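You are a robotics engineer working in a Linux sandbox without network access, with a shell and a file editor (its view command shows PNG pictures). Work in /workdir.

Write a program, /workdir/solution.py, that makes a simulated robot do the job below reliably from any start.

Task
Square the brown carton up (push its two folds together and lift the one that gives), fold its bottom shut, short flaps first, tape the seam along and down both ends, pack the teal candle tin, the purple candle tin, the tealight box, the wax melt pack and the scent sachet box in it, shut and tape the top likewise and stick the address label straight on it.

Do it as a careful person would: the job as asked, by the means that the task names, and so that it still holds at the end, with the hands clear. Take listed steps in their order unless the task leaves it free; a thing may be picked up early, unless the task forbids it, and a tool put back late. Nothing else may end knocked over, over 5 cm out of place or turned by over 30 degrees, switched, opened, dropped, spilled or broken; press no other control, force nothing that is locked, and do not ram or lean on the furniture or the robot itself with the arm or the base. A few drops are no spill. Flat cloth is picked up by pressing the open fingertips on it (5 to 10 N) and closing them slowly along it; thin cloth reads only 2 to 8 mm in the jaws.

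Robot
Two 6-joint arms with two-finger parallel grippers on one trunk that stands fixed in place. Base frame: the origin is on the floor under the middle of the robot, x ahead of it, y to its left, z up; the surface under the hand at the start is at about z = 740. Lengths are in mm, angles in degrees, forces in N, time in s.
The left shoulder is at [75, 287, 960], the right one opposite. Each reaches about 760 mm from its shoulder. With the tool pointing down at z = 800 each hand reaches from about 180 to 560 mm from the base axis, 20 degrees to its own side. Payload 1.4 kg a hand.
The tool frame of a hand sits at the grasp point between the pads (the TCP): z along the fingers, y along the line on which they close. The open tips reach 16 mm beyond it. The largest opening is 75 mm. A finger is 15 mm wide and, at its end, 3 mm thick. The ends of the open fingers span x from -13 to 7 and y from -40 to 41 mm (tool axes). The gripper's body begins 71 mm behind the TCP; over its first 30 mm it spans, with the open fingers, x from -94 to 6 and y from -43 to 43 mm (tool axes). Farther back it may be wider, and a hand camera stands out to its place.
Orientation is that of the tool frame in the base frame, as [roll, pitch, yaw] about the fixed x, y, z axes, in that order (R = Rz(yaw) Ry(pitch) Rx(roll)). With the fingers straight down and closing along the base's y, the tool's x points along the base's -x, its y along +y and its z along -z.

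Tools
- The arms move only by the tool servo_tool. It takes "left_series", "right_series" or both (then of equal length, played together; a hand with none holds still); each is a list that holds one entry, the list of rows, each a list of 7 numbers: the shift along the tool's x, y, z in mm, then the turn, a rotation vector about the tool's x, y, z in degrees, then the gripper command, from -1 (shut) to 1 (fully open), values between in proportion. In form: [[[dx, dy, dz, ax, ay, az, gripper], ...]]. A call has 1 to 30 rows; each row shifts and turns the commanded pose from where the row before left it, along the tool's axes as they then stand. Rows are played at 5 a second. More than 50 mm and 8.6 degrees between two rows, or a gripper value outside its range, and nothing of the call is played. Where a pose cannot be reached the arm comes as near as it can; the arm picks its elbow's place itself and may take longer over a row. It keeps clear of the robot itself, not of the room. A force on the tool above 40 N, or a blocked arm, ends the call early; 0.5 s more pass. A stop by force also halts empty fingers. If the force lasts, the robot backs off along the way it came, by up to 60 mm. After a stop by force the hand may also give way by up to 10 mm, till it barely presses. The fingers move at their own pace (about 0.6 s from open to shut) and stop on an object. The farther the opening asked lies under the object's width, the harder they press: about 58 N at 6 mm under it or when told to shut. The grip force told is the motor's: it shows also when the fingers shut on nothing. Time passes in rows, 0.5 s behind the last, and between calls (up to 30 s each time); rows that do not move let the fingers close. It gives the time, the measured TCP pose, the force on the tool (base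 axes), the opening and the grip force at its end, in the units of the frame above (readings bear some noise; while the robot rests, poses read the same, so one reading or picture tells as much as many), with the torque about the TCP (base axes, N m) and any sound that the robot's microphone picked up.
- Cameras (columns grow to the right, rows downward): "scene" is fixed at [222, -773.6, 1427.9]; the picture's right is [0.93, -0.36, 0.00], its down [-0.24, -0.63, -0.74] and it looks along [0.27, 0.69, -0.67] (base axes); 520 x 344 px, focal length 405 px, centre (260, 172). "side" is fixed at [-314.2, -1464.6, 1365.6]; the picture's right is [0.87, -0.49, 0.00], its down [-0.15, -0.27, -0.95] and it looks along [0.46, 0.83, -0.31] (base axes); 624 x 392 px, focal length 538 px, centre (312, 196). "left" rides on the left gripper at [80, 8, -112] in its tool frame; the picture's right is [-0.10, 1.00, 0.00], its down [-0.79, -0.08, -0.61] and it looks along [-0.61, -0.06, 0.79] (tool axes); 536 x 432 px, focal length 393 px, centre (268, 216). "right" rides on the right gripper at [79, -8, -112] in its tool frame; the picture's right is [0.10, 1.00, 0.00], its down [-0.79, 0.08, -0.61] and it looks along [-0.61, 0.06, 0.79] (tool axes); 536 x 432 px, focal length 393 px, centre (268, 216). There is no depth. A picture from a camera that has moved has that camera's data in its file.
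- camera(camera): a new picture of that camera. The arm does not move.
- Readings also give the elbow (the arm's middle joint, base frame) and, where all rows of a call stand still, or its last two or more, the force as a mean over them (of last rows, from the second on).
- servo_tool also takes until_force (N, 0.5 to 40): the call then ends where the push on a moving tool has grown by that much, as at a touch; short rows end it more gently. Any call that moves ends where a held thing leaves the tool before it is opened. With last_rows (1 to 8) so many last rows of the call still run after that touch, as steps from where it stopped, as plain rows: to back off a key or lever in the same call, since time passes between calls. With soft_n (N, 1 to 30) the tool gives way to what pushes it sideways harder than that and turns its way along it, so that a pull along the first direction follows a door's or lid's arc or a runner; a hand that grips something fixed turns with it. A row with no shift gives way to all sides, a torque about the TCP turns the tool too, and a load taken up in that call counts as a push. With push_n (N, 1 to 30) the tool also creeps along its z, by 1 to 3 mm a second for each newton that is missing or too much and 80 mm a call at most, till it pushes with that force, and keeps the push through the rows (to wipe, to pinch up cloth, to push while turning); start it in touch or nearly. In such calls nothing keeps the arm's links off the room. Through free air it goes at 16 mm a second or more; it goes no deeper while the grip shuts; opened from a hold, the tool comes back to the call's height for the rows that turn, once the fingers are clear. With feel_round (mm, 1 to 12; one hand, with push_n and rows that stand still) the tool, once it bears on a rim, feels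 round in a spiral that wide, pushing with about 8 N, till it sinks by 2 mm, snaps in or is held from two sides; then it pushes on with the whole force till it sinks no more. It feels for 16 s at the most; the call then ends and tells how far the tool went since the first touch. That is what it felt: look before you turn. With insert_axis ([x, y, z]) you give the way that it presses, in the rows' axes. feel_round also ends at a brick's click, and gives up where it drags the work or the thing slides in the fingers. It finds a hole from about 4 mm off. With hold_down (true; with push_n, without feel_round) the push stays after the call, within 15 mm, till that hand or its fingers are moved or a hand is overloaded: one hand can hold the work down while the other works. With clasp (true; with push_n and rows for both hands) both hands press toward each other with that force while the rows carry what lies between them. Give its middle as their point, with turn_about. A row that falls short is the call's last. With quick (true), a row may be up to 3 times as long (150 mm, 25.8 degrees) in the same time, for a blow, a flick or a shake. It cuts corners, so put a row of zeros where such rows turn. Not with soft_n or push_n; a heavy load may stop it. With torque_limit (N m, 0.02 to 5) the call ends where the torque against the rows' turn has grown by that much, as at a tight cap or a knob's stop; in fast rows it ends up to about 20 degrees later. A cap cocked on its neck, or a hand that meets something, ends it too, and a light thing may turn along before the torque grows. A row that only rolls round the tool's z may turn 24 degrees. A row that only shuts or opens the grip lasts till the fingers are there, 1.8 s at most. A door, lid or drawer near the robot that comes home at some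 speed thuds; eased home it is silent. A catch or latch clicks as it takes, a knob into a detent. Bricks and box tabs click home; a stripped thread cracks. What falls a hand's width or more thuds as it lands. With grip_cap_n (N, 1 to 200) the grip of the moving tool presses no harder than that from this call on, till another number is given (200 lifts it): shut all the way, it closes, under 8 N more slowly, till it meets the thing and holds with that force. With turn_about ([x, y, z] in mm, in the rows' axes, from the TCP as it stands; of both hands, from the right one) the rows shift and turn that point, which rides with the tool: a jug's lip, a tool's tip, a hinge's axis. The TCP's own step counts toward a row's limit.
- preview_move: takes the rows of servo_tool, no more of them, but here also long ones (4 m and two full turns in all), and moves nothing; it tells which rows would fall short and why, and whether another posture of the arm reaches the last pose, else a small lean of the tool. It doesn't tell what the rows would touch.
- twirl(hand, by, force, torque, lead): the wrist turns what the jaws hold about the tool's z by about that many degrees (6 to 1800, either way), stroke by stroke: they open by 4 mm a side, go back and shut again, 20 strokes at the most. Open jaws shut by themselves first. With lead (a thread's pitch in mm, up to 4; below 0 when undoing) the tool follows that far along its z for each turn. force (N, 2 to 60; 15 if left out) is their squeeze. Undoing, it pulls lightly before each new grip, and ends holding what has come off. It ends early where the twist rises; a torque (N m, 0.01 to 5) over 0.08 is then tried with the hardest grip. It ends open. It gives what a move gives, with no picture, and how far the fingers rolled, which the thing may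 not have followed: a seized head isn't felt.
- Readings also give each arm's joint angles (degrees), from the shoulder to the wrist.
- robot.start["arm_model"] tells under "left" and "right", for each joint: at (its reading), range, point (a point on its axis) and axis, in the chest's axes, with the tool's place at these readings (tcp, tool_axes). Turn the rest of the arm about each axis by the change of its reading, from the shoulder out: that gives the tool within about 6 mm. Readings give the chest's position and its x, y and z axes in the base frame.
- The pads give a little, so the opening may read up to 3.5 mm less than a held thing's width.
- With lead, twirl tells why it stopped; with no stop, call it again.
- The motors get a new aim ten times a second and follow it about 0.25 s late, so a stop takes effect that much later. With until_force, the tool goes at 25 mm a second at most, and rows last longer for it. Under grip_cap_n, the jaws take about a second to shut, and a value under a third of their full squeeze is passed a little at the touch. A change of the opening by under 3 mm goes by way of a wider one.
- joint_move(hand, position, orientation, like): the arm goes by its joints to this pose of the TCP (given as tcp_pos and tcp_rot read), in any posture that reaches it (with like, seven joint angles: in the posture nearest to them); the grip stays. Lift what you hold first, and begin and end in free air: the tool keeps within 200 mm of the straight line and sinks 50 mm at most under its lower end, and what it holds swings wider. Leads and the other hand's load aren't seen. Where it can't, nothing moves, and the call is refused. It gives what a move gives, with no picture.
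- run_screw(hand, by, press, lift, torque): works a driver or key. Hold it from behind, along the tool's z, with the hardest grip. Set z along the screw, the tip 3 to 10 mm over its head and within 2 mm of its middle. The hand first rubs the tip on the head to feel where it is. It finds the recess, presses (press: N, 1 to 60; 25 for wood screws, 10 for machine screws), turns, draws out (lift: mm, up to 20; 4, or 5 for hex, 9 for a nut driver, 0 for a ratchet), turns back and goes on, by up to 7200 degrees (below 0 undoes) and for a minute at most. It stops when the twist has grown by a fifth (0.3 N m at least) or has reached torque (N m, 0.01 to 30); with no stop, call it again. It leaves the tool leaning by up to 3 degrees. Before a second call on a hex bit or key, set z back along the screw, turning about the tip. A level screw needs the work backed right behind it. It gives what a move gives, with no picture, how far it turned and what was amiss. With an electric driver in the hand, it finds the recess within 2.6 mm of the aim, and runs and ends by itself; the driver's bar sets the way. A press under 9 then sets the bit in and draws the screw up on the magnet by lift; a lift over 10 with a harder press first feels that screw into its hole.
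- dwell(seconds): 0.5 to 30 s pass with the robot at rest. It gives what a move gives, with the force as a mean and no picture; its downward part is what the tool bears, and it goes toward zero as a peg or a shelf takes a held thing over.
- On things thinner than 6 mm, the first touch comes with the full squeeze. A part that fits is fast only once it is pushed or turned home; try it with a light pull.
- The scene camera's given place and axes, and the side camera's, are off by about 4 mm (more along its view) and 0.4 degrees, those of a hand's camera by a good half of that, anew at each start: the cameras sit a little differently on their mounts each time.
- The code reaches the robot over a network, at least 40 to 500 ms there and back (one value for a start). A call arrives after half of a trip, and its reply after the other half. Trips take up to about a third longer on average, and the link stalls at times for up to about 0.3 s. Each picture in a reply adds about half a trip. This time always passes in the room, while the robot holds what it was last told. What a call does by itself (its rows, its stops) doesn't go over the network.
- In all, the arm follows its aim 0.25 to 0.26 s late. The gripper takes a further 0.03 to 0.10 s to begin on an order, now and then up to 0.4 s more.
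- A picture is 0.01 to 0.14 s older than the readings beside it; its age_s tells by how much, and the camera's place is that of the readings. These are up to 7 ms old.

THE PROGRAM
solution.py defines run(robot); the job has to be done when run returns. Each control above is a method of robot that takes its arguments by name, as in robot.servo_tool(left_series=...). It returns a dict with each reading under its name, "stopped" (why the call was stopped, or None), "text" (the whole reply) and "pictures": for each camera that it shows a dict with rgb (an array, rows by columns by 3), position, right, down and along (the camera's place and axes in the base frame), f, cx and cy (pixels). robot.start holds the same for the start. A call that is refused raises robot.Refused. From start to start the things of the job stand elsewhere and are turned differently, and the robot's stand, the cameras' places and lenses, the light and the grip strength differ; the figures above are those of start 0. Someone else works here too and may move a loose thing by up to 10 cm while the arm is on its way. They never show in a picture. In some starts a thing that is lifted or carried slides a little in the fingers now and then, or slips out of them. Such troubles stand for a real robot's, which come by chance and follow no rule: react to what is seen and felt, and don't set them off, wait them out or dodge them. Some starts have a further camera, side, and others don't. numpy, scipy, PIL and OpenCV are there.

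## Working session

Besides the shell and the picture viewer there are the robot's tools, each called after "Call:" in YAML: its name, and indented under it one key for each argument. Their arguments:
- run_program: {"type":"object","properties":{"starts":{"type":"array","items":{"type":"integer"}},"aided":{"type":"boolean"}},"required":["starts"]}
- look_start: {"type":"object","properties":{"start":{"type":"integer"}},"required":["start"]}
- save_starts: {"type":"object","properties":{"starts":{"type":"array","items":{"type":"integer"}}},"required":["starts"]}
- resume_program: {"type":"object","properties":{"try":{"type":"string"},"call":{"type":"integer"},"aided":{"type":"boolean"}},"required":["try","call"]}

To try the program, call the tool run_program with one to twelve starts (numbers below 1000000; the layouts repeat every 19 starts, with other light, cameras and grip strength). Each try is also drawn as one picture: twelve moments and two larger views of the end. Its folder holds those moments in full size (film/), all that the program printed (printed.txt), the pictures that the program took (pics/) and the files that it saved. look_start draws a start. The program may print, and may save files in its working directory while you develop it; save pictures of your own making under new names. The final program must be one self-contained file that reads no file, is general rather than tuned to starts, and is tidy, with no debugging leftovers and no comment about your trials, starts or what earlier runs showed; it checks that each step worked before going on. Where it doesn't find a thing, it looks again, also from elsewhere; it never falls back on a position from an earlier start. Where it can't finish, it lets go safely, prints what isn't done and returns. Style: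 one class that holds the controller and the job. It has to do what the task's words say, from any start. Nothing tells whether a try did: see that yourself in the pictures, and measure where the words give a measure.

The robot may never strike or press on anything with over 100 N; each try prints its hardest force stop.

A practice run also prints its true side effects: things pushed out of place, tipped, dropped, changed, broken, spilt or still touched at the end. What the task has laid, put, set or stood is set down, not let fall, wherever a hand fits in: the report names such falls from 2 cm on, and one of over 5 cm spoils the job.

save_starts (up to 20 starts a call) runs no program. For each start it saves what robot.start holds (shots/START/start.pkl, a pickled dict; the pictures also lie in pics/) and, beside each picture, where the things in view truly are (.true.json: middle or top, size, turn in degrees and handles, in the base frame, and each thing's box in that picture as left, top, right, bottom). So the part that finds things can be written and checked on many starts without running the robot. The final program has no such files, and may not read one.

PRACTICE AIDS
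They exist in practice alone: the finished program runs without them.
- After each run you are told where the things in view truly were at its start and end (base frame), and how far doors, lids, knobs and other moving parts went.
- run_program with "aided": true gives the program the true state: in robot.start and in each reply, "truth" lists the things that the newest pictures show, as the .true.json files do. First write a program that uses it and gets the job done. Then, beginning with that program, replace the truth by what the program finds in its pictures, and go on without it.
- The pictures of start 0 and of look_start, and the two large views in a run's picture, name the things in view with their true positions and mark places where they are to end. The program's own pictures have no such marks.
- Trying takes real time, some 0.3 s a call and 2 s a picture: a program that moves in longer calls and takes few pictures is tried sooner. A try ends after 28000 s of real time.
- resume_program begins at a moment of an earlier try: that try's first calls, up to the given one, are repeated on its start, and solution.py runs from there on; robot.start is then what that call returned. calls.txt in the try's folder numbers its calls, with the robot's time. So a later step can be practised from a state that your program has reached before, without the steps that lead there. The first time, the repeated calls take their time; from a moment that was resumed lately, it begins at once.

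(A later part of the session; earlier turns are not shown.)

```bash
cd /workdir; ls; wc -l src/*.py aid.py; cat tools/build.sh tools/full.py tools/r.sh; cat aid.py
```

```text
__pycache__
aid.py
dev.py
final.py
kin.py
packer.py
pics
runs
shots
solution.py
src
start0
tools
view
   323 src/a_head.py
   292 src/a_sight.py
   311 src/b_motion.py
   214 src/c_survey.py
   244 src/d_goods.py
   382 src/e_square.py
   362 src/f_carton.py
   110 src/g_label.py
   139 src/h_job.py
   167 aid.py
  2544 total
#!/bin/bash
cd /workdir; cat src/[a-y]_*.py > packer.py
import sys; sys.path.insert(0,'/workdir')
from aid import *
@main
def run(robot):
    p=Aid(robot); GOODSLOG[0]=LABELLOG[0]=1; p.work_through()
#!/bin/bash
# usage: r.sh 'python body using p, first'
cd /workdir; tools/build.sh
{ echo "import sys; sys.path.insert(0,'/workdir')
from aid import *
@main
def run(robot):
    p,first=auto(robot); GOODSLOG[0]=1"; echo "$1" | sed 's/^/    /'; } > solution.py
"development wrapper: truth, logging, saved state"
import sys,os,builtins,pickle,traceback,time
sys.path.insert(0,'/workdir')
from packer import *
import packer,dev
from dev import f0,f1,ypr
np.set_printoptions(precision=1,suppress=True,linewidth=170)
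print=dev.print
def draw(v,sets,colour=(0,255,0)):
    im=v.rgb[:,:,::-1].copy(); im[v.clear==0]//=2
    for parts in sets:
        for part in parts:
            if ((part-v.camera[0])@v.camera[1])[:,2].min()>10: cv2.polylines(im,[cv2.convexHull(np.int32(np.round(project(v,part)*16)))],True,colour,1,cv2.LINE_AA,4)
    return im[::-1,::-1].copy() if v.name in HANDS else im
def near(r):
    H=[]
    for h in HANDS:
        pose=(vec(*r[h+'_tcp_pos']),Rotation.from_euler('xyz',r[h+'_tcp_rot'],degrees=True).as_matrix()); H.append(hull(h,inverse(h,pose),r[h+'_grip_width']))
    (a,ra),(b,rb)=H; D=np.linalg.norm(a[:,None]-b,axis=-1)-ra[:,None]-rb; i,j=np.unravel_index(D.argmin(),D.shape)
    open('/workdir/view/meets.txt','a').write(repr([r[h+k] for h in HANDS for k in('_tcp_pos','_tcp_rot','_grip_width')])+'\n')
    return f'gap {D.min():.0f} balls {i-len(a)},{j-len(b)}'
WALL_T={}; CPU0=[0]
class Aid(Packer):
    def __init__(s,robot):
        s.T={}; s.calls=0; s.views=[]; s.seen=[]
        class R:
            start=robot.start; Refused=robot.Refused
            def __getattr__(_,k):
                def f(**kw):
                    t=time.time(); r=getattr(robot,k)(**kw); s.calls+=1; s.keep(r); kk=k[:3]+('F' if 'until_force' in kw else ''); w=WALL_T.setdefault(kk,[0,0,0]); w[0]+=1; w[1]+=time.time()-t; w[2]+=max([len(v[0]) for n,v in kw.items() if 'series' in n]+[5*kw.get('seconds',0)])
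                    if k=='camera': s.pic=r['pictures'][kw['camera']]
                    if r.get('stopped'): print('  STOP',s.calls,r['stopped'])
                    for kk,v in r.items():
                        if 'out of reach' in kk: print('  !!',s.calls,kk[:5],v[:90],near(r) if 'other arm' in v else '')
                        if 'heard' in kk and 'rip' not in v: print('  sound',s.calls,v)
                    return r
                return f
        super().__init__(R()); s.keep(robot.start)
    def keep(s,r):
        if r.get('truth'):
            s.seen=r['truth']
            for t in r['truth']:
                n=t['name']
                if n=='candle tin':
                    d=[(np.linalg.norm(np.subtract(s.T[k]['centre'],t['centre']))+abs(wrap(s.T[k]['yaw']-t['yaw']))*.2 if k in s.T else 45,k) for k in('tin0','tin1')]; n=min(d)[1]
                s.T[n]=t
    def cam(s,c):
        try: return s.robot.camera(camera=c)
        except s.robot.Refused: pass
    def look(s,c):
        v=super().look(c); v.rgb=s.pic['rgb']; v.call=s.calls; s.views.append(v); return v
    def dump(s,tag):
        "pickles the views taken since the last dump"
        for v in s.views: v.patches={}
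        pickle.dump((s.views,s.fields()),open(f'{tag}.views','wb')); s.views=[]
    def fields(s): return {k:v for k,v in s.__dict__.items() if k not in('robot','views','pic')}
    def save(s,tag):
        pickle.dump(s.fields(),open(f'{tag}.state','wb')); print('#####',tag,'call',s.calls,'t',s.state['time_s'],'wall',*[f'{k}:{v[0]}/{v[2]:.0f}/{v[1]:.0f}s' for k,v in WALL_T.items()],f'cpu {time.process_time()-CPU0[0]:.0f}s'); WALL_T.clear(); CPU0[0]=time.process_time()
    def load(s,path): s.__dict__.update(pickle.load(open('/workdir/runs/'+path+'.state','rb')))
    def tr(s):
        o=[]
        W={t['name'].split()[2]:t for t in s.seen if t['name'].endswith(' wall')}
        if VERB[0] and W and not any(t['name']=='brown carton' for t in s.seen):
            n,t=list(W.items())[0]; o.append(f"{n}{f0(t['centre'])}a{np.degrees(np.arcsin(abs(t['axis'][2]))):.0f}")
        for t in s.seen:
            n=t['name']
            if n=='brown carton': o.append(f"C{f0(t['centre'])}y{t['yaw']:.0f}t{t['tilt']}")
            elif GOODSLOG[0] and n in('candle tin',TEALIGHTS,WAX,SACHET) and CARTON in s.places and np.linalg.norm(t['centre'][:2]-s.places[CARTON][:2])<130:
                C=s.T.get('brown carton inside'); pl=vec(*C['top'][:2],C['yaw']) if C else s.places[CARTON]
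                o.append(n[0]+f0((vec(*t['centre'])-within(pl,0,0,0))@rz(pl[2]))+f"y{wrap(t['yaw']-pl[2],180):.0f}t{t.get('tilt')}")
            elif n=='address label' and LABELLOG[0] and t['centre'][2]>820: o.append(f"A{f0(t['centre'])}y{t['yaw']:.0f}t{t.get('tilt')}")
            elif n=='red tape gun' and t['centre'][2]>775: o.append(f"G{f0(t['centre'])}t{t['tilt']}")
            elif 'moves' in t and 'carton' in n and abs(t['now'])>3: o.append(''.join(w[0] for w in n.replace('back','k').split()[2:])+f"={t['now']:.0f}")
        return ' '.join(sorted(o))
    def log(s,tag,*a):
        print(s.calls,tag,*a,*[h[0].upper()+f0(s.tip(h))+f0(s.force(h)) for h in HANDS if abs(s.tip(h)[1])<540 or s.tip(h)[0]>130],s.tr())
def main(f):
    def run(robot):
        try: f(robot)
        except Exception: print(traceback.format_exc(limit=-5)); builtins.print('EXC')
    return run
def why(p,hand,path,solid,touched=(),width=None,other=None):
    q=inverse(hand,(np.array([x[0] for x in path]),np.array([x[1] for x in path]))); c,r=p.hull(hand,q,width)
    o=[f'{hand} slack {slack(q).min():.0f}@{slack(q).argmin()} q{q[slack(q).argmin()].round()}']
    names={id(b):n for n,B in p.blocks.items() for b in B}
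    for nm,B,k0 in (('solid',solid,0),('touched',touched,len(r)-BEHIND)):
        if not len(B) or np.isnan(q).any(): continue
        D=np.array([[clearance(c[:,k:k+1],r[k:k+1],[b]) for k in range(k0,len(r))] for b in B]); i=np.unravel_index(D.argmin(),D.shape)
        o.append(f'{nm} {D.min():.0f} {names.get(id(B[i[0]]),i[0])} ball {i[1]+k0-len(r)} moment {i[2]}')
    q2=p.joints(OTHER[hand])[None] if other is None else inverse(OTHER[hand],(np.array([x[0] for x in other]),np.array([x[1] for x in other])))
    g=spacing((c,r),p.hull(OTHER[hand],q2,None if other is None else width)); o.append(f'gap {g.min():.0f}@{g.argmin()}')
    return '; '.join(o)
def _plan(s,make,ranges,solid,touched=(),width=None,*a,**k):
    t=time.process_time(); x,mark=Packer.plan(s,make,ranges,solid,touched,width,*a,**k); who=make.__qualname__.split('.')[1]
    if who=='opening' and not hasattr(s,'zone'): return x,mark
    if who not in('peek','carrying') or mark<0.6: print(s.calls,'plan',who,f'{mark:.2f}',x.round(),f'{time.process_time()-t:.1f}s')
    if mark<0.4:
        paths=spelled(make,x)
        for h in paths: print('    why',why(s,h,paths[h],solid,touched,width,paths.get(OTHER[h])))
    return x,mark
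Aid.plan=_plan
def _spot(s,name,views,*a):
    b=s.places.get(name); ok=Packer.spot(s,name,views,*a); c,parts=s.shapes[name]
    if ok:
        pl=s.places[name]; a,sh=match(views,c,placed(parts,pl))
        print(s.calls,'spot',name,f0(pl),'moved',None if b is None else f0(pl-b),f'{a:.2f} {sh:.2f}','err',s.err(name))
    else: print(s.calls,'spot',name,'FAILED')
    for v in views:
        if hasattr(v,'rgb'): cv2.imwrite(f'v{v.call:03d}_{v.name}.jpg',draw(v,[placed(parts,s.places[name])] if name in s.places else []))
    return ok
Aid.spot=_spot
def _err(s,name):
    pl=s.places[name]
    if 'tin' in name: T=[t for k,t in s.T.items() if k.startswith('tin')]; t=min(T,key=lambda t:np.linalg.norm(t['centre'][:2]-pl[:2])) if T else None
    else: t=s.T.get({CARTON:'brown carton',GUN:'red tape gun',LABEL:'address label'}.get(name,name))
    if t is None: return None
    c=vec(*t['centre']); y=t['yaw']+90*(name==LABEL)
    if name==CARTON:
        if s.shapes[name][1][0][:,2].max()<20:
            if t not in s.seen: return '?'
            c=c+rz(y)@vec(78.5,-2,0)
        else:
            W={t['name'].split()[2]:t for t in s.seen if t['name'].endswith(' wall')}
            if 'left' in W and 'right' in W: a,b=(vec(*W[k]['centre']) for k in('left','right')); c=(a+b)/2; y=heading(b-a)
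            elif 'back' in W and t in s.seen: c=(c+W['back']['centre'])/2
            else: return '?'
    return f0([*(pl[:2]-c[:2]),0 if 'tin' in name else wrap(pl[2]-y,180)])
Aid.err=_err
def resume(robot,path):
    r=robot.dwell(seconds=0.5); robot.start.update(r); p=Aid(robot); st=p.state; p.load(path); p.state=st; p.calls+=1; p.aim={h:true_pose(h,p.command[h],p.error[h]) for h in HANDS} if 'aim' not in pickle.load(open('/workdir/runs/'+path+'.state','rb')) else p.aim; return p
VERB=[0]; GOODSLOG=[0]; LABELLOG=[0]
def _play(s,paths,*a,**k):
    if VERB[0]==2 and len(paths)==2 and len(paths['left'])>3:
        for goals in zip(*paths.values()):
            r=_play(s,{h:[g] for h,g in zip(paths,goals)},*a,**k)
        return r
    r=Packer.play(s,paths,*a,**k)
    if VERB[0]: print('   ',s.calls,*[h[0].upper()+f0(s.tip(h))+'lag'+f1(s.lag(h))+f0(s.force(h)) for h in paths],s.tr())
    return r
Aid.play=_play
STEPS='survey square upend short far shut tape upright teal purple tealight wax scent near2 shut2 tape2 label gun'.split()
def auto(robot):
    "resumes from the newest saved state that has this time and pose; returns the packer and the next step"
    import glob
    for f in sorted(glob.glob('/workdir/runs/*/*.state'),reverse=True)[:3000]:
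        try: st=pickle.load(open(f,'rb'))['state']
        except Exception: continue
        if abs(st['time_s']-robot.start['time_s'])<8 and all(np.linalg.norm(np.subtract(st[h+'_tcp_pos'],robot.start[h+'_tcp_pos']))<6 for h in HANDS):
            path=f[len('/workdir/runs/'):-6]; print('from',path); tag=path.split('/')[1]
            return resume(robot,path),STEPS.index(tag)+1 if tag in STEPS else tag
    raise Exception('no state')
def ends(p):
    for h in HANDS: p.park(h)
    p.look('scene')
    p.peek('left',p.on_carton(-107,0,-40),300,(0,45,0)); p.park('left')
    p.peek('right',p.on_carton(107,0,-40),300,(70,20,0)); p.park('right')
def _marked(name):
    def f(s,*a,**k):
        if hasattr(s,'pic'): pickle.dump(s.fields(),open(f'{name}@{s.calls}.state','wb'))
        loud=name in LOUD_IN and not VERB[0]
        if loud: VERB[0]=1
        try: return getattr(super(Aid,s),name)(*a,**k)
        finally:
            if loud: VERB[0]=0
    return f
LOUD_IN=set()
for _n in 'square stand_up shove fold_long tape take_gun stow true_up draw_in drag carry take_label tape_up tape_down fold hold_flaps'.split(): setattr(Aid,_n,_marked(_n))
```

```bash
cd /workdir; cat src/a_head.py src/b_motion.py
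```

```text
"""Squares a flat carton, shuts and tapes its bottom, packs it, shuts and tapes its top and labels it.

Lengths are in mm, angles in degrees and forces in N, in the robot's base frame.
A pose is a pair (position, rotation matrix).
"""
from types import SimpleNamespace

import cv2
import numpy as np
from scipy import ndimage
from scipy.spatial import cKDTree
from scipy.spatial.transform import Rotation

HANDS = ('left', 'right')
SIDE = {'left': 1, 'right': -1}
OTHER = {'left': 'right', 'right': 'left'}
TABLE = 740.0
UP = np.array([0.0, 0.0, 1.0])

# The arms
JOINT_LOW = np.array([-148, -88, 14, -88, 2, -118.0])
JOINT_HIGH = np.array([173, 118, 160, 88, 178, 118.0])
STIFFNESS = np.array([340, 370, 350, 17, 13, 10.0])      # N m / rad
LEVER = np.array([7, 7, 6, 4, 3, 2.0])                   # about how far a degree moves the hand
ARM_GAP, BODY_GAP = 12.0, 4.0                            # the arms come no nearer to each other and to the body
BODY = [((35, 0, 835), (125, 435, 25)), ((-50, 0, 1300), (30, 30, 450)),     # boxes: centre and half size
        ((60, 300, 900), (45, 45, 50)), ((60, -300, 900), (45, 45, 50))]
ARM_SPREAD = [0.4, 0.8, 1.0, 2, 2, 3, 0.6, 0.6, 1.5, 2, 2, 2]     # how far joints and tool are apt to be off
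SCENE_SPREAD = [0.4, 0.4, 0.4, 4, 4, 8]
FLANGE = np.array([[0, 0, 1.0], [0, 1, 0], [-1, 0, 0]])
DOWN = np.diag([-1.0, 1, -1])
TIP = 16.0                                               # fingertips beyond the TCP
OPEN = 75.0
CAMERA = np.array([80.0, 0, -112])                       # a hand's camera, in tool axes
SIGHT = np.array([-0.47, 0, 0.88])                       # and the line of sight that is freest of the fingers

# Balls that fill a hand, in tool axes: x, y, z, radius. A finger's y counts from its pad.
FINGER = np.array([[-3, 1, 11, 5], [-5, 2, 0, 6], [-6, 3, -14, 7], [-21, 2, -14, 6],
                   [-6, 6, -30, 9], [-27, 5, -30, 9], [-45, 4, -37, 6], [-7, 12, -53, 13],
                   [-33, 12, -53, 13], [-60, 11, -55, 11], [-85, 10, -60, 10.0]])
PALM = np.array([[x, y, -80, 12] for x in (-83, -57, -31, -6) for y in (-33, 0, 33)]
                + [[-44, 0, z, 30] for z in (-110, -140, -170)]
                + [[x, 0, -123, 7] for x in (10, 35, 60)] + [[92, 0, -120, 19.0]])
BEHIND = 42                                              # the last balls of a hull, behind the fingers' ends

# How the left and the right hand may stand when their fingertips push: yaw, pitch and roll
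STANCES = [(-110, -20, 90), (-25, 10, 60), (-60, -15, 50), (-90, 0, 110), (-25, 10, 60), (-50, 15, 60)]

# The carton: half its length and width between the creases, a wall's height and a flap's length
HALF_LONG, HALF_WIDE, WALL, FLAP, CARD = 106.8, 76.7, 101.0, 76.0, 3.0
# The angles through which its right wall is led to square it
OPENING = np.array([0, 0, 20, 30, 45, 60, 70, 80, 90, 100, 105, 112, 115, 125, 135, 145, 120, 100, 80.0])
# Its forms: the span across it, the height of its walls and how far the long flaps on top of them are folded
TUBE, UPENDED, SEALED = (253, 153, 90), (153, 177, 0), (153, 179, 90)
LYING, UPRIGHT = (180, 153, 90), (153, 104, 0)

# The tape gun, in its own axes (x from handle to nose, z off its side plate)
ROLLER = np.array([138, -52, 0.0])
GUN_GRIP = np.array([-42.0, -17, 0])
GUN_CENTRE = np.array([15.0, -5, 0])
GUN_HEIGHT = 29.0                                        # of its axes, when it lies on the table
GUN_WEIGHT = 3.5
GUN_BALLS = np.array([[*spot, z, 22.0] for z in (-8, 8) for spot in
                      ((73, 8), (54, 41), (16, 41), (-3, 8), (16, -25), (54, -25), (100, -25), (138, -45))]
                     + [[x, -17, 0, 18] for x in (-45, -75, -105, -140)])
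# The way of its roller once the tape holds the flaps: along the seam, over the creases, and the gun's lean
TAPING = np.array([(50, 14, 12), (0, 14, 35), (-45, 14, 58), (-85, 14, 68), (-125, 0, 68), (-120, -75, 68),
                   (-120, -75, 30)])

LABEL_HEIGHT = 75.0                                      # over the table, on its feeder

# Hue, saturation and brightness, where the table is grey with a brightness of 1
COLOURS = {'teal': ((160, 190), (0.28, 1), (0.15, 9)), 'purple': ((260, 325), (0.17, 1), (0.12, 9)),
           'yellow': ((35, 56), (0.42, 1), (0.25, 9)), 'pink': ((-18, 15), (0.14, 0.5), (0.45, 9)),
           'green': ((95, 152), (0.12, 0.6), (0.3, 9)), 'red': ((-10, 14), (0.36, 1), (0.2, 9)),
           'brown': ((21, 37), (0.26, 1), (0.2, 9)), 'tape': ((18, 35), (0.56, 1), (0.2, 9)),
           'white': ((0, 360), (0, 0.2), (1.2, 9)), 'black': ((0, 360), (0, 0.35), (0, 0.62))}
GLOSSY = ('teal', 'purple')


class Failed(Exception):
    """A step could not be done."""


class Slipped(Exception):
    """What a hand should hold is not in it."""


def turn(axis, angle):
    """Rotation matrices about the x (0), y (1) or z (2) axis."""
    angle = np.radians(np.asarray(angle, float))
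    i, j = (axis + 1) % 3, (axis + 2) % 3
    matrix = np.zeros(angle.shape + (3, 3))
    matrix[..., axis, axis] = 1
    matrix[..., i, i] = matrix[..., j, j] = np.cos(angle)
    matrix[..., j, i] = np.sin(angle)
    matrix[..., i, j] = -np.sin(angle)
    return matrix


def rx(angle):
    return turn(0, angle)


def ry(angle):
    return turn(1, angle)


def rz(angle):
    return turn(2, angle)


def vec(*values):
    return np.array(values, float)


def sin(angle):
    return np.sin(np.radians(angle))


def cos(angle):
    return np.cos(np.radians(angle))


def wrap(angle, period=360.0):
    return (angle + period / 2) % period - period / 2


def capped(vector, length):
    return vector * length / max(length, np.linalg.norm(vector))


def points(x, y, z):
    return np.stack(np.broadcast_arrays(x, y, z), -1).astype(float)


def within(place, x, y, z):
    """Points on or over the table, given in the axes of a place: x, y and yaw."""
    return points(place[0] + x * cos(place[2]) - y * sin(place[2]),
                  place[1] + x * sin(place[2]) + y * cos(place[2]), TABLE + z)


def area(xs, ys, z):
    """The x, y and z of points that fill a rectangle."""
    x, y = np.meshgrid(*[np.linspace(*ends, int(np.ptp(ends) / 30) + 2) for ends in (xs, ys)])
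    return np.array([x.ravel(), y.ravel(), np.full(x.size, z)])


def filled(rows, count):
    """Rows of numbers with count steps from each to the next."""
    rows = np.array(rows, float)
    stops = np.linspace(0, len(rows) - 1, (len(rows) - 1) * count + 1)
    return np.array([np.interp(stops, np.arange(len(rows)), column) for column in rows.T]).T


def grid(liked, ranges, count=9):
    """A liked place, followed by places that fill the ranges of x, y and yaw."""
    places = np.array(np.meshgrid(*[np.linspace(*ends, count) for ends in ranges])).reshape(3, -1).T
    return np.vstack([np.clip(liked, *np.transpose(ranges)), places])


def cramped(place):
    """Whether a carton that is squared at this place lies too near the robot to be stood up from there."""
    return place[0] < 360 + 2.5 * (place[2] + 90)


def heading(vector):
    return np.degrees(np.arctan2(vector[..., 1], vector[..., 0]))


def tool(yaw, pitch=0.0, roll=0.0):
    """The tool pointing down; pitch leans the fingers toward the heading yaw, roll to its left."""
    return rz(yaw) @ ry(-np.asarray(pitch, float)) @ rx(roll) @ DOWN


def at_tip(point, rot):
    """The pose that has its fingertips at this point."""
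    return point - TIP * rot[..., 2], rot


def shifted(pose, offset):
    return pose[0] + offset, pose[1]


def spelled(make, numbers):
    """For each hand, the list of poses that a maker of paths gives for these numbers."""
    return {hand: list(zip(pos[0], np.broadcast_to(rot[0], pos[0].shape + (3,))))
            for hand, (pos, rot) in make(*numbers[:, None, None]).items()}


def blend(start, end, share):
    step = Rotation.from_matrix(start[1].T @ end[1]).as_rotvec()
    return start[0] + (end[0] - start[0]) * share, start[1] @ Rotation.from_rotvec(step * share).as_matrix()


def apart(first, second):
    """The distance and the angle between two poses."""
    return (np.linalg.norm(first[0] - second[0]),
            np.degrees(Rotation.from_matrix(first[1].T @ second[1]).magnitude()))


def forward(hand, joints):
    """The tool's pose, and the places of shoulder, elbow, the two wrist joints and the wrist's motor."""
    joints = np.asarray(joints, float)
    side = SIDE[hand]
    rot = rz(-side * joints[..., 0])
    shoulder = vec(60, 300 * side, 960) + rot @ vec(20, 0, 0)
    rot = rot @ ry(joints[..., 1])
    elbow = shoulder + rot @ vec(0, 0, 264)
    rot = rot @ ry(joints[..., 2] - 90)
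    wrist = elbow + rot @ vec(245, 0, 60)
    rot = rot @ ry(joints[..., 3])
    knuckle = wrist + rot @ vec(74, 0, 0)
    motor = knuckle + rot @ vec(0, 0, 60)
    rot = rot @ rz(side * (joints[..., 4] - 90)) @ rx(-side * joints[..., 5])
    return (knuckle + rot @ vec(166.3, 0, -44), rot @ FLANGE), (shoulder, elbow, wrist, knuckle, motor)


def inverse(hand, pose):
    """The joint angles of a pose or of many; nan where the arm is too short."""
    pos, rot = pose
    side = SIDE[hand]
    knuckle = pos - 166.3 * rot[..., 2] - 44 * rot[..., 0] - vec(60, 300 * side, 960)
    swing = heading(knuckle)
    rest = rz(-swing) @ rot @ FLANGE.T
    yaw = np.degrees(np.arcsin(np.clip(rest[..., 1, 0], -1, 1)))
    pitch = wrap(np.degrees(np.arctan2(-rest[..., 2, 0], rest[..., 0, 0])) - 90) + 90
    rest = np.swapaxes(ry(pitch) @ rz(yaw), -1, -2) @ rest
    roll = np.degrees(np.arctan2(rest[..., 2, 1], rest[..., 1, 1]))
    out = np.hypot(knuckle[..., 0], knuckle[..., 1]) - 20 - 74 * cos(pitch)
    rise = knuckle[..., 2] + 74 * sin(pitch)
    forearm = np.hypot(245, 60)
    with np.errstate(invalid='ignore'):
        bend = np.arccos((out ** 2 + rise ** 2 - 264 ** 2 - forearm ** 2) / (2 * 264 * forearm))
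    lift = np.degrees(np.arctan2(out, rise) - np.arctan2(forearm * np.sin(bend), 264 + forearm * np.cos(bend)))
    elbow = np.degrees(bend + np.arctan2(60, 245))
    return np.stack([-side * swing, lift, elbow, pitch - lift - elbow + 90, 90 + side * yaw, -side * roll], -1)


def slack(joints):
    """How far the nearest joint is from its end; a nearly stretched elbow counts by the reach that is left."""
    reach = 250 * (1 - cos((joints[..., 2] - JOINT_LOW[2]) / 2)) - 2
    return np.nan_to_num(np.minimum(np.minimum(joints - JOINT_LOW, JOINT_HIGH - joints).min(-1), reach), nan=-99.0)


def stretch(hand, pose):
    """About how far a pose has the wrist from the shoulder."""
    return np.linalg.norm(pose[0] - pose[1] @ vec(44, 0, 230) - vec(60, 300 * SIDE[hand], 960), axis=-1)


def levers(hand, joints, point):
    """How far a point that rides with the tool moves with each joint, in m / rad."""
    (pos, rot), _ = forward(hand, joints + np.degrees(1e-4) * np.eye(7, 6))
    moved = pos + rot @ (rot[6].T @ (point - pos[6]))
    return (moved[:6] - point) / 0.1


def loaded(hand, pose, *loads):
    """The aim at which the soft arm rests at this pose while it exerts the (point, force) loads."""
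    joints = inverse(hand, pose)
    if slack(joints) < -20:
        return pose
    torque = sum(levers(hand, joints, point) @ force for point, force in loads)
    return forward(hand, np.clip(joints + np.degrees(torque / STIFFNESS), JOINT_LOW + 1, JOINT_HIGH - 1))[0]


def tip_of(pose):
    return pose[0] + TIP * pose[1][..., 2]


def pushing(hand, pose, force):
    """The aim for pushing with the fingertips."""
    return loaded(hand, pose, (tip_of(pose), force))


def hull(hand, joints, width=0.0, held=None):
    """Centres and radii of the balls that fill an arm, its hand and what that holds."""
    (pos, rot), (shoulder, elbow, wrist, knuckle, motor) = forward(hand, joints)
    finger = FINGER + vec(0, width / 2, 0, 0)
    fingers = np.stack([finger, finger * vec(1, -1, 1, 1)], 1).reshape(-1, 4)
    balls = np.vstack(([] if held is None else [held]) + [fingers, PALM])
    centres = pos[..., None, :] + balls[:, :3] @ np.swapaxes(rot, -1, -2)
    links = [motor, (knuckle + wrist) / 2] + [wrist + (elbow - wrist) * k / 5 for k in range(6)]
    links += [(elbow + shoulder) / 2]
    return (np.float32(np.concatenate([centres, np.stack(links, -2)], -2)),
            np.float32(np.concatenate([balls[:, 3], [34, 36, 38, 38, 38, 42, 52, 60, 52]])))


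def block(centre, rot, half):
    """A box that the hands keep clear of; centre and rot may differ from moment to moment."""
    return np.float32(centre)[..., None, :], np.float32(rot), np.float32(half)


def clearance(centres, radii, blocks):
    """The least distance between balls and boxes."""
    least = np.full(centres.shape[:-2], 999.0)
    for centre, rot, half in blocks:
        x, y, z = np.moveaxis(np.abs((centres - centre) @ rot) - half, -1, 0)
        distance = np.sqrt(np.maximum(x, 0) ** 2 + np.maximum(y, 0) ** 2 + np.maximum(z, 0) ** 2)
        distance += np.minimum(np.maximum(np.maximum(x, y), z), 0)
        least = np.minimum(least, (distance - radii).min(-1))
    return least


def spacing(first, second):
    """The least distance between two hulls."""
    (a, ra), (b, rb) = first, second
    square = (a ** 2).sum(-1)[..., None] + (b ** 2).sum(-1)[..., None, :] - 2 * a @ np.swapaxes(b, -1, -2)
    return (np.sqrt(np.maximum(square, 0)) - ra[:, None] - rb).min((-1, -2))


def standing_blocks(place, top, short=0.0, long=0.0):
    """The walls of a standing carton and its upper flaps, which are folded in by these angles."""
    blocks = []
    for side, out, half, angle, drop in ((0, HALF_LONG, HALF_WIDE, short, 4), (90, HALF_WIDE, HALF_LONG, long, 0)):
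        for outward, folded in zip(rz([place[2] + side + 180, place[2] + side]),
                                   angle if isinstance(angle, tuple) else (angle, angle)):
            foot = within(place, 0, 0, 0) + out * outward[:, 0]
            height = top - drop
            flap = outward @ ry(-np.asarray(folded))
            blocks += [block(foot + UP * height / 2, outward, (2, half, height / 2)),
                       block(foot + UP * height + flap[..., 2] * FLAP / 2, flap, (2, half, FLAP / 2))]
    return blocks


def gun_rotation(trail, lean):
    """The gun nose down, its nose leaning by this much toward the heading that it leaves the tape at."""
    return rz(trail) @ rx(90) @ rz(np.asarray(lean, float) - 90)


class Packer:
    """The controller and the job."""

    def __init__(self, robot):
        self.robot = robot
        self.state = robot.start
        self.error = {'left': np.zeros(12), 'right': np.zeros(12), 'scene': np.zeros(6)}
        self.command = {hand: self.reading(hand) for hand in HANDS}
        self.aim = dict(self.command)
        self.sag = {hand: np.zeros(3) for hand in HANDS}
        self.weight = dict.fromkeys(HANDS)
        self.grip = {hand: OPEN if self.width(hand) > OPEN - 5 else 0.0 for hand in HANDS}
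        self.held = dict.fromkeys(HANDS)
        self.holding = set()
        self.taken = None
        self.gun_home = None
        self.seat = 5.3
        self.form = None
< truncated lines 349-352 >
....default_rng(1)
        self.blocks = {'table': [block((500, 0, TABLE - 50), np.eye(3), (700, 1200, 50))],
                       'robot': [block(centre, np.eye(3), half) for centre, half in BODY]}

    # Readings

    def reading(self, hand):
        rot = Rotation.from_euler('xyz', self.state[hand + '_tcp_rot'], degrees=True).as_matrix()
        return vec(*self.state[hand + '_tcp_pos']), rot

    def pose(self, hand):
        return true_pose(hand, self.reading(hand), self.error[hand])

    def lag(self, hand):
        return tip_of(self.aim[hand]) - self.tip(hand)

    def tip(self, hand):
        return tip_of(self.pose(hand))

    def width(self, hand):
        return self.state[hand + '_grip_width']

    def joints(self, hand):
        return inverse(hand, self.pose(hand))

    def told(self, hand, joints):
        """What an arm's joints read in a posture; the robot keeps to its limits by these."""
        error = self.error[hand]
        return inverse(hand, corrected(forward(hand, joints)[0], -error[6:])) - error[:6]

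    def slack(self, hand, joints):
        """How far the nearest joint is from its end, or the hand's camera from its own upper arm."""
        (pos, rot), (shoulder, elbow, *_) = forward(hand, np.nan_to_num(joints))
        gaps = [np.linalg.norm(pos + rot @ CAMERA - shoulder - share * (elbow - shoulder), axis=-1)
                for share in (0, 0.25, 0.5)]
        return np.minimum(slack(self.told(hand, joints)), (np.min(gaps, 0) - 70) / 3)

    def force(self, hand):
        return vec(*self.state.get(hand + '_mean force', self.state[hand + '_wrist_force']))

    def effort(self, hand):
        """The push of the fingertips, told from how far they stay behind their aim."""
        lever = levers(hand, self.joints(hand), self.tip(hand))
        give = 1000 * lever.T @ (lever / STIFFNESS[:, None])
        return np.linalg.solve(give, self.lag(hand))

    # Motion

    def order(self, hand, aim):
        """What to tell a soft arm so that it comes to rest at its aim."""
        if self.weight[hand] is not None:
            aim = loaded(hand, aim, (aim[0] + aim[1] @ self.weight[hand], GUN_WEIGHT * UP))
        return read_pose(hand, (aim[0] + self.sag[hand], aim[1]), self.error[hand])

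    def play(self, paths, step=40.0, rest=0, **options):
        """Moves the hands together through their lists of aims. Returns why they stopped short, or None."""
        dense = {hand: [self.command[hand]] for hand in paths}
        for goals in zip(*paths.values()):
            goals = [self.order(hand, goal) for hand, goal in zip(paths, goals)]
            gaps = np.array([apart(dense[hand][-1], goal) for hand, goal in zip(paths, goals)])
            count = max(1, int(np.ceil((gaps / (step, min(8.0, step / 3))).max())))
            for hand, goal in zip(paths, goals):
                start = dense[hand][-1]
                dense[hand] += [blend(start, goal, (k + 1) / count) for k in range(count)]
        self.aim.update({hand: path[-1] for hand, path in paths.items()})
        rows = {}
        for hand, poses in dense.items():
            poses += poses[-1:] * rest
            rows[hand] = [[*(a[1].T @ (b[0] - a[0])).tolist(),
                           *Rotation.from_matrix(a[1].T @ b[1]).as_rotvec(degrees=True).tolist(),
                           float(2 * self.grip[hand] / OPEN - 1)] for a, b in zip(poses, poses[1:])]
        count = len(next(iter(rows.values())))
        for first in range(0, count, 30):
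            self.state = self.robot.servo_tool(
                **{hand + '_series': [rows[hand][first:first + 30]] for hand in rows}, **options)
            self.command.update({hand: dense[hand][min(first + 30, count)] for hand in paths})
            short = [hand for hand in paths if any(key.startswith(hand + ' hand out') for key in self.state)]
            for hand in HANDS if self.state['stopped'] else short:
                self.command[hand] = self.reading(hand)
            if self.state['stopped'] or short:
                self.aim.update({hand: self.pose(hand) for hand in (HANDS if self.state['stopped'] else paths)})
            if any(self.held[hand] is not None and self.width(hand) < 5 for hand in HANDS):
                raise Slipped
            if self.state['stopped'] or short:
                return self.state['stopped'] or 'out of reach'
        return None

    def move(self, hand, *poses, **options):
        return self.play({hand: poses}, **options)

    def shift(self, hand, offset, **options):
        return self.move(hand, shifted(self.aim[hand], offset), **options)

    def follow(self, paths, limit, press=0, beside=None):
        """Leads fingertips along poses against what resists them, with up to this force. Returns their efforts.

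        With press, they bear down with that force instead of keeping their height. beside has aims for another hand.
        """
        ways = vec(1, 1, not press)
        efforts = []
        for k, goals in enumerate(zip(*paths.values())):
            for _ in range(3):
                aims = {hand: [pushing(hand, goal, capped(ways * self.effort(hand), limit) - press * UP)]
                        for hand, goal in zip(paths, goals)}
                self.play({**aims, **{hand: [path[k]] for hand, path in (beside or {}).items()}}, step=10)
                if all(np.linalg.norm(ways * (tip_of(goal) - self.tip(hand))) < 5 for hand, goal in zip(paths, goals)):
                    break
            efforts.append([self.effort(hand) for hand in paths])
        return np.array(efforts)

    def feel(self, steps, count, give):
        """Moves hands by their steps until their fingertips stay behind by give. Returns where they met something."""
        lags = {hand: [] for hand in steps}
        met = {}
        for _ in range(count):
            moving = [hand for hand in steps if hand not in met]
            stopped = self.play({hand: [shifted(self.aim[hand], steps[hand])] for hand in moving})
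            for hand in moving:
                way = steps[hand] / np.linalg.norm(steps[hand])
                lags[hand].append(self.lag(hand) @ way)
                behind = lags[hand][-1] - min(lags[hand])
                if stopped or behind > give:
                    met[hand] = self.tip(hand) - 0.45 * behind * way
                    self.sag[hand] += np.clip(min(lags[hand]), -3, 3) * way
                elif behind < 1.5:
                    self.sag[hand] += 0.7 * (self.lag(hand) - lags[hand][-1] * way)
            if len(met) == len(steps):
                return met
        return None

    def wait(self, seconds):
        self.state = self.robot.dwell(seconds=seconds)

    def set_grip(self, hand, width, **options):
        self.grip[hand] = width
        self.move(hand, self.aim[hand], **options)

    def free(self, hand):
        """Takes the push off a hand and lifts it off what it touches."""
        pose = self.pose(hand)
        if apart(self.aim[hand], pose)[0] > 8 or self.room(hand, self.joints(hand)) < 10:
            self.move(hand, pose, shifted(pose, 80 * UP), step=15)

    def obstacles(self, *ignored):
        return [item for name, items in self.blocks.items() if name not in (*ignored, 'robot') for item in items]

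    def hull(self, hand, joints, width=None):
        return hull(hand, joints, self.grip[hand] if width is None else width, self.held[hand])

    def gaps(self, postures, width=None):
        """How much nearer the arms may come to the body, and to each other. An arm with no posture stays as it is."""
        hulls = {hand: self.hull(hand, self.told(hand, postures[hand]), width) for hand in postures}
        body = np.min([clearance(*balls, self.blocks['robot']) for balls in hulls.values()], 0)
        arms = spacing(*[hulls.get(hand) or self.hull(hand, self.told(hand, self.joints(hand))) for hand in HANDS])
        return np.nan_to_num(body) - BODY_GAP, np.nan_to_num(arms) - ARM_GAP

    def room(self, hand, joints):
        """For each posture, how far the arm stays from things, from the other arm and from its joints' ends."""
        return np.fmin.reduce([clearance(*self.hull(hand, joints), self.obstacles()), 4 * self.slack(hand, joints),
                               *self.gaps({hand: joints})])

    def route(self, hand, start, goal):
        """Joint postures that lead from start to goal clear of everything."""
        def line(first, second):
            count = int(np.abs((second - first) * LEVER).sum() / 15) + 2
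            return first + (second - first) * np.linspace(0, 1, count)[:, None]

        def free(first, second):
            path = line(first, second)
            needed = np.minimum.reduce([np.full(len(path), float(wanted))] + [
                have - 2 + slope * np.abs((path - end) * LEVER).sum(-1) for end, have in ends])
            return (self.room(hand, path) >= needed).all()

        ends = [(end, self.room(hand, end)) for end in (start, goal)]
        for wanted, slope in ((30, 0.15), (15, 0.15), (6, 0.15), (6, 0.05), (0, 0.015)):
            if free(start, goal):
                return line(start, goal)
            trees = [[[start]], [[goal]]]
            for attempt in range(250):
                grown, other = trees[attempt % 2], trees[1 - attempt % 2]
                branch = grown[self.random.integers(len(grown))]
                pos, rot = forward(hand, branch[-1])[0]
                node = inverse(hand, (pos + self.random.normal((0, 0, 50), 50), rot))
                if slack(node) < 3 or attempt % 3 == 2:
                    node = branch[-1] + self.random.normal(0, (15, 12, 12, 25, 25, 30))
                if not free(branch[-1], node):
                    continue
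                grown.append(branch + [node])
                for twig in sorted(other, key=lambda twig: np.abs((twig[-1] - node) * LEVER).sum())[:2]:
                    if free(node, twig[-1]):
                        nodes = (branch + [node] + twig[::-1])[::1 if attempt % 2 == 0 else -1]
                        path = []
                        while len(nodes) > 1:
                            far = next(k for k in range(len(nodes) - 1, 0, -1)
                                       if k == 1 or free(nodes[0], nodes[k]))
                            path.append(line(nodes[0], nodes[far]))
                            nodes = nodes[far:]
                        return np.vstack(path)
        raise Failed(f'the {hand} hand finds no free way')

    def travel(self, hand, goal, step=40.0):
        """Takes a hand through free air to a pose."""
        target = inverse(hand, goal)
        if self.slack(hand, target) < 0:
            raise Failed(f'the {hand} hand cannot reach where it has to go')
        for _ in range(3):
            start = inverse(hand, self.aim[hand])
            path = self.route(hand, start if slack(start) > 0 else self.joints(hand), target)
            poses = [self.aim[hand]]
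            dense = list(zip(*forward(hand, path)[0]))
            for pose, following in zip(dense, dense[1:]):
                distance, angle = apart(poses[-1], following)
                if distance > step or angle > min(8.0, step / 3):
                    poses.append(pose)
            if not self.move(hand, *poses[1:], goal, step=step):
                self.sag[hand] = capped(self.sag[hand] + self.lag(hand), 10)
                return
        raise Failed(f'the {hand} hand was stopped on its way')

    def rate(self, paths, solid, touched, width):
        """Marks for alternative paths, given for each hand as poses [alternative, moment].

        A mark of 1 means room enough; below 0 something is in the way. There are marks for the joints' ends,
        for the blocks and for the other arm. The fingers' ends may meet the touched blocks.
        """
        joints = {hand: inverse(hand, path) for hand, path in paths.items()}
        marks = [np.fmax(self.slack(hand, joints[hand]) / 12, -2 - stretch(hand, paths[hand]) / 200).min(-1)
                 for hand in paths]
        reach = np.min(marks, 0)
        able = reach > -1.5
        joints = {hand: angles[able] for hand, angles in joints.items()}
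        rooms = [np.minimum(clearance(centres, radii, solid) / 15,
                            clearance(centres[..., -BEHIND:, :], radii[-BEHIND:], touched) / 10)
                 for centres, radii in (self.hull(hand, angles, width) for hand, angles in joints.items())]
        rooms += [gap / 15 for gap in self.gaps(joints, width)[:len(self.holding | set(paths))]]
        for room in rooms:
            marks.append(reach.copy())
            marks[-1][able] = room.min(-1)
        return np.minimum(marks, 1)

    def plan(self, make, ranges, solid, touched=(), width=None):
        """Searches for the numbers with which make gives the paths that have the most room.

        Each range is (lowest, liked, highest). Returns the numbers and their lowest mark.
        """
        low, liked, high = np.array(ranges, float).T
        best = None
        for _ in range(3):
            numbers = np.vstack([liked, self.random.triangular(low, liked, high, (400, len(low)))])
            elite, scores = np.zeros((0, len(low))), np.zeros((0, 2))
            for attempt in range(20):
                marks = self.rate(make(*numbers.T[..., None]), solid, touched, width)
                cost = (((numbers - liked) / (high - low)) ** 2).sum(-1) * (1 if attempt < 4 else 0.4)
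                scores = np.vstack([scores, np.stack([marks.min(0) + 0.3 * marks.sum(0) - cost, marks.min(0)], -1)])
                order = np.argsort(-scores[:, 0])[:24]
                elite, scores = np.vstack([elite, numbers])[order], scores[order]
                if attempt >= 3 and scores[0, 1] > 0.9:
                    break
                first, second, third = elite[self.random.integers(len(elite), size=(3, 90))]
                numbers = first + 0.7 * (second - third) + self.random.normal(0, 0.02, first.shape) * (high - low)
                numbers = np.clip(numbers, low, high)
            if best is None or scores[0, 1] > best[1]:
                best = elite[0], scores[0, 1]
            if best[1] > 0.45 or len(low) < 5:
                break
        return best

    def gather(self, poses, width=0.0):
        """Takes one hand or both through free air to their poses."""
        if width is not None:
            self.grip.update(dict.fromkeys(poses, width))
        for hand in set(HANDS) - set(poses) - self.holding:
            self.park(hand)
        for hand in sorted(poses, key=lambda hand: -self.room(hand, inverse(hand, poses[hand]))):
            self.travel(hand, poses[hand])

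    def settle(self, hand, goal, **options):
        """Moves a hand to a pose in free air and makes up for what it stays short of it."""
        self.move(hand, goal, **options)
        for _ in range(2):
            if np.linalg.norm(self.lag(hand)) > 1.5:
                self.sag[hand] = capped(self.sag[hand] + self.lag(hand), 12)
                self.move(hand, goal)
```

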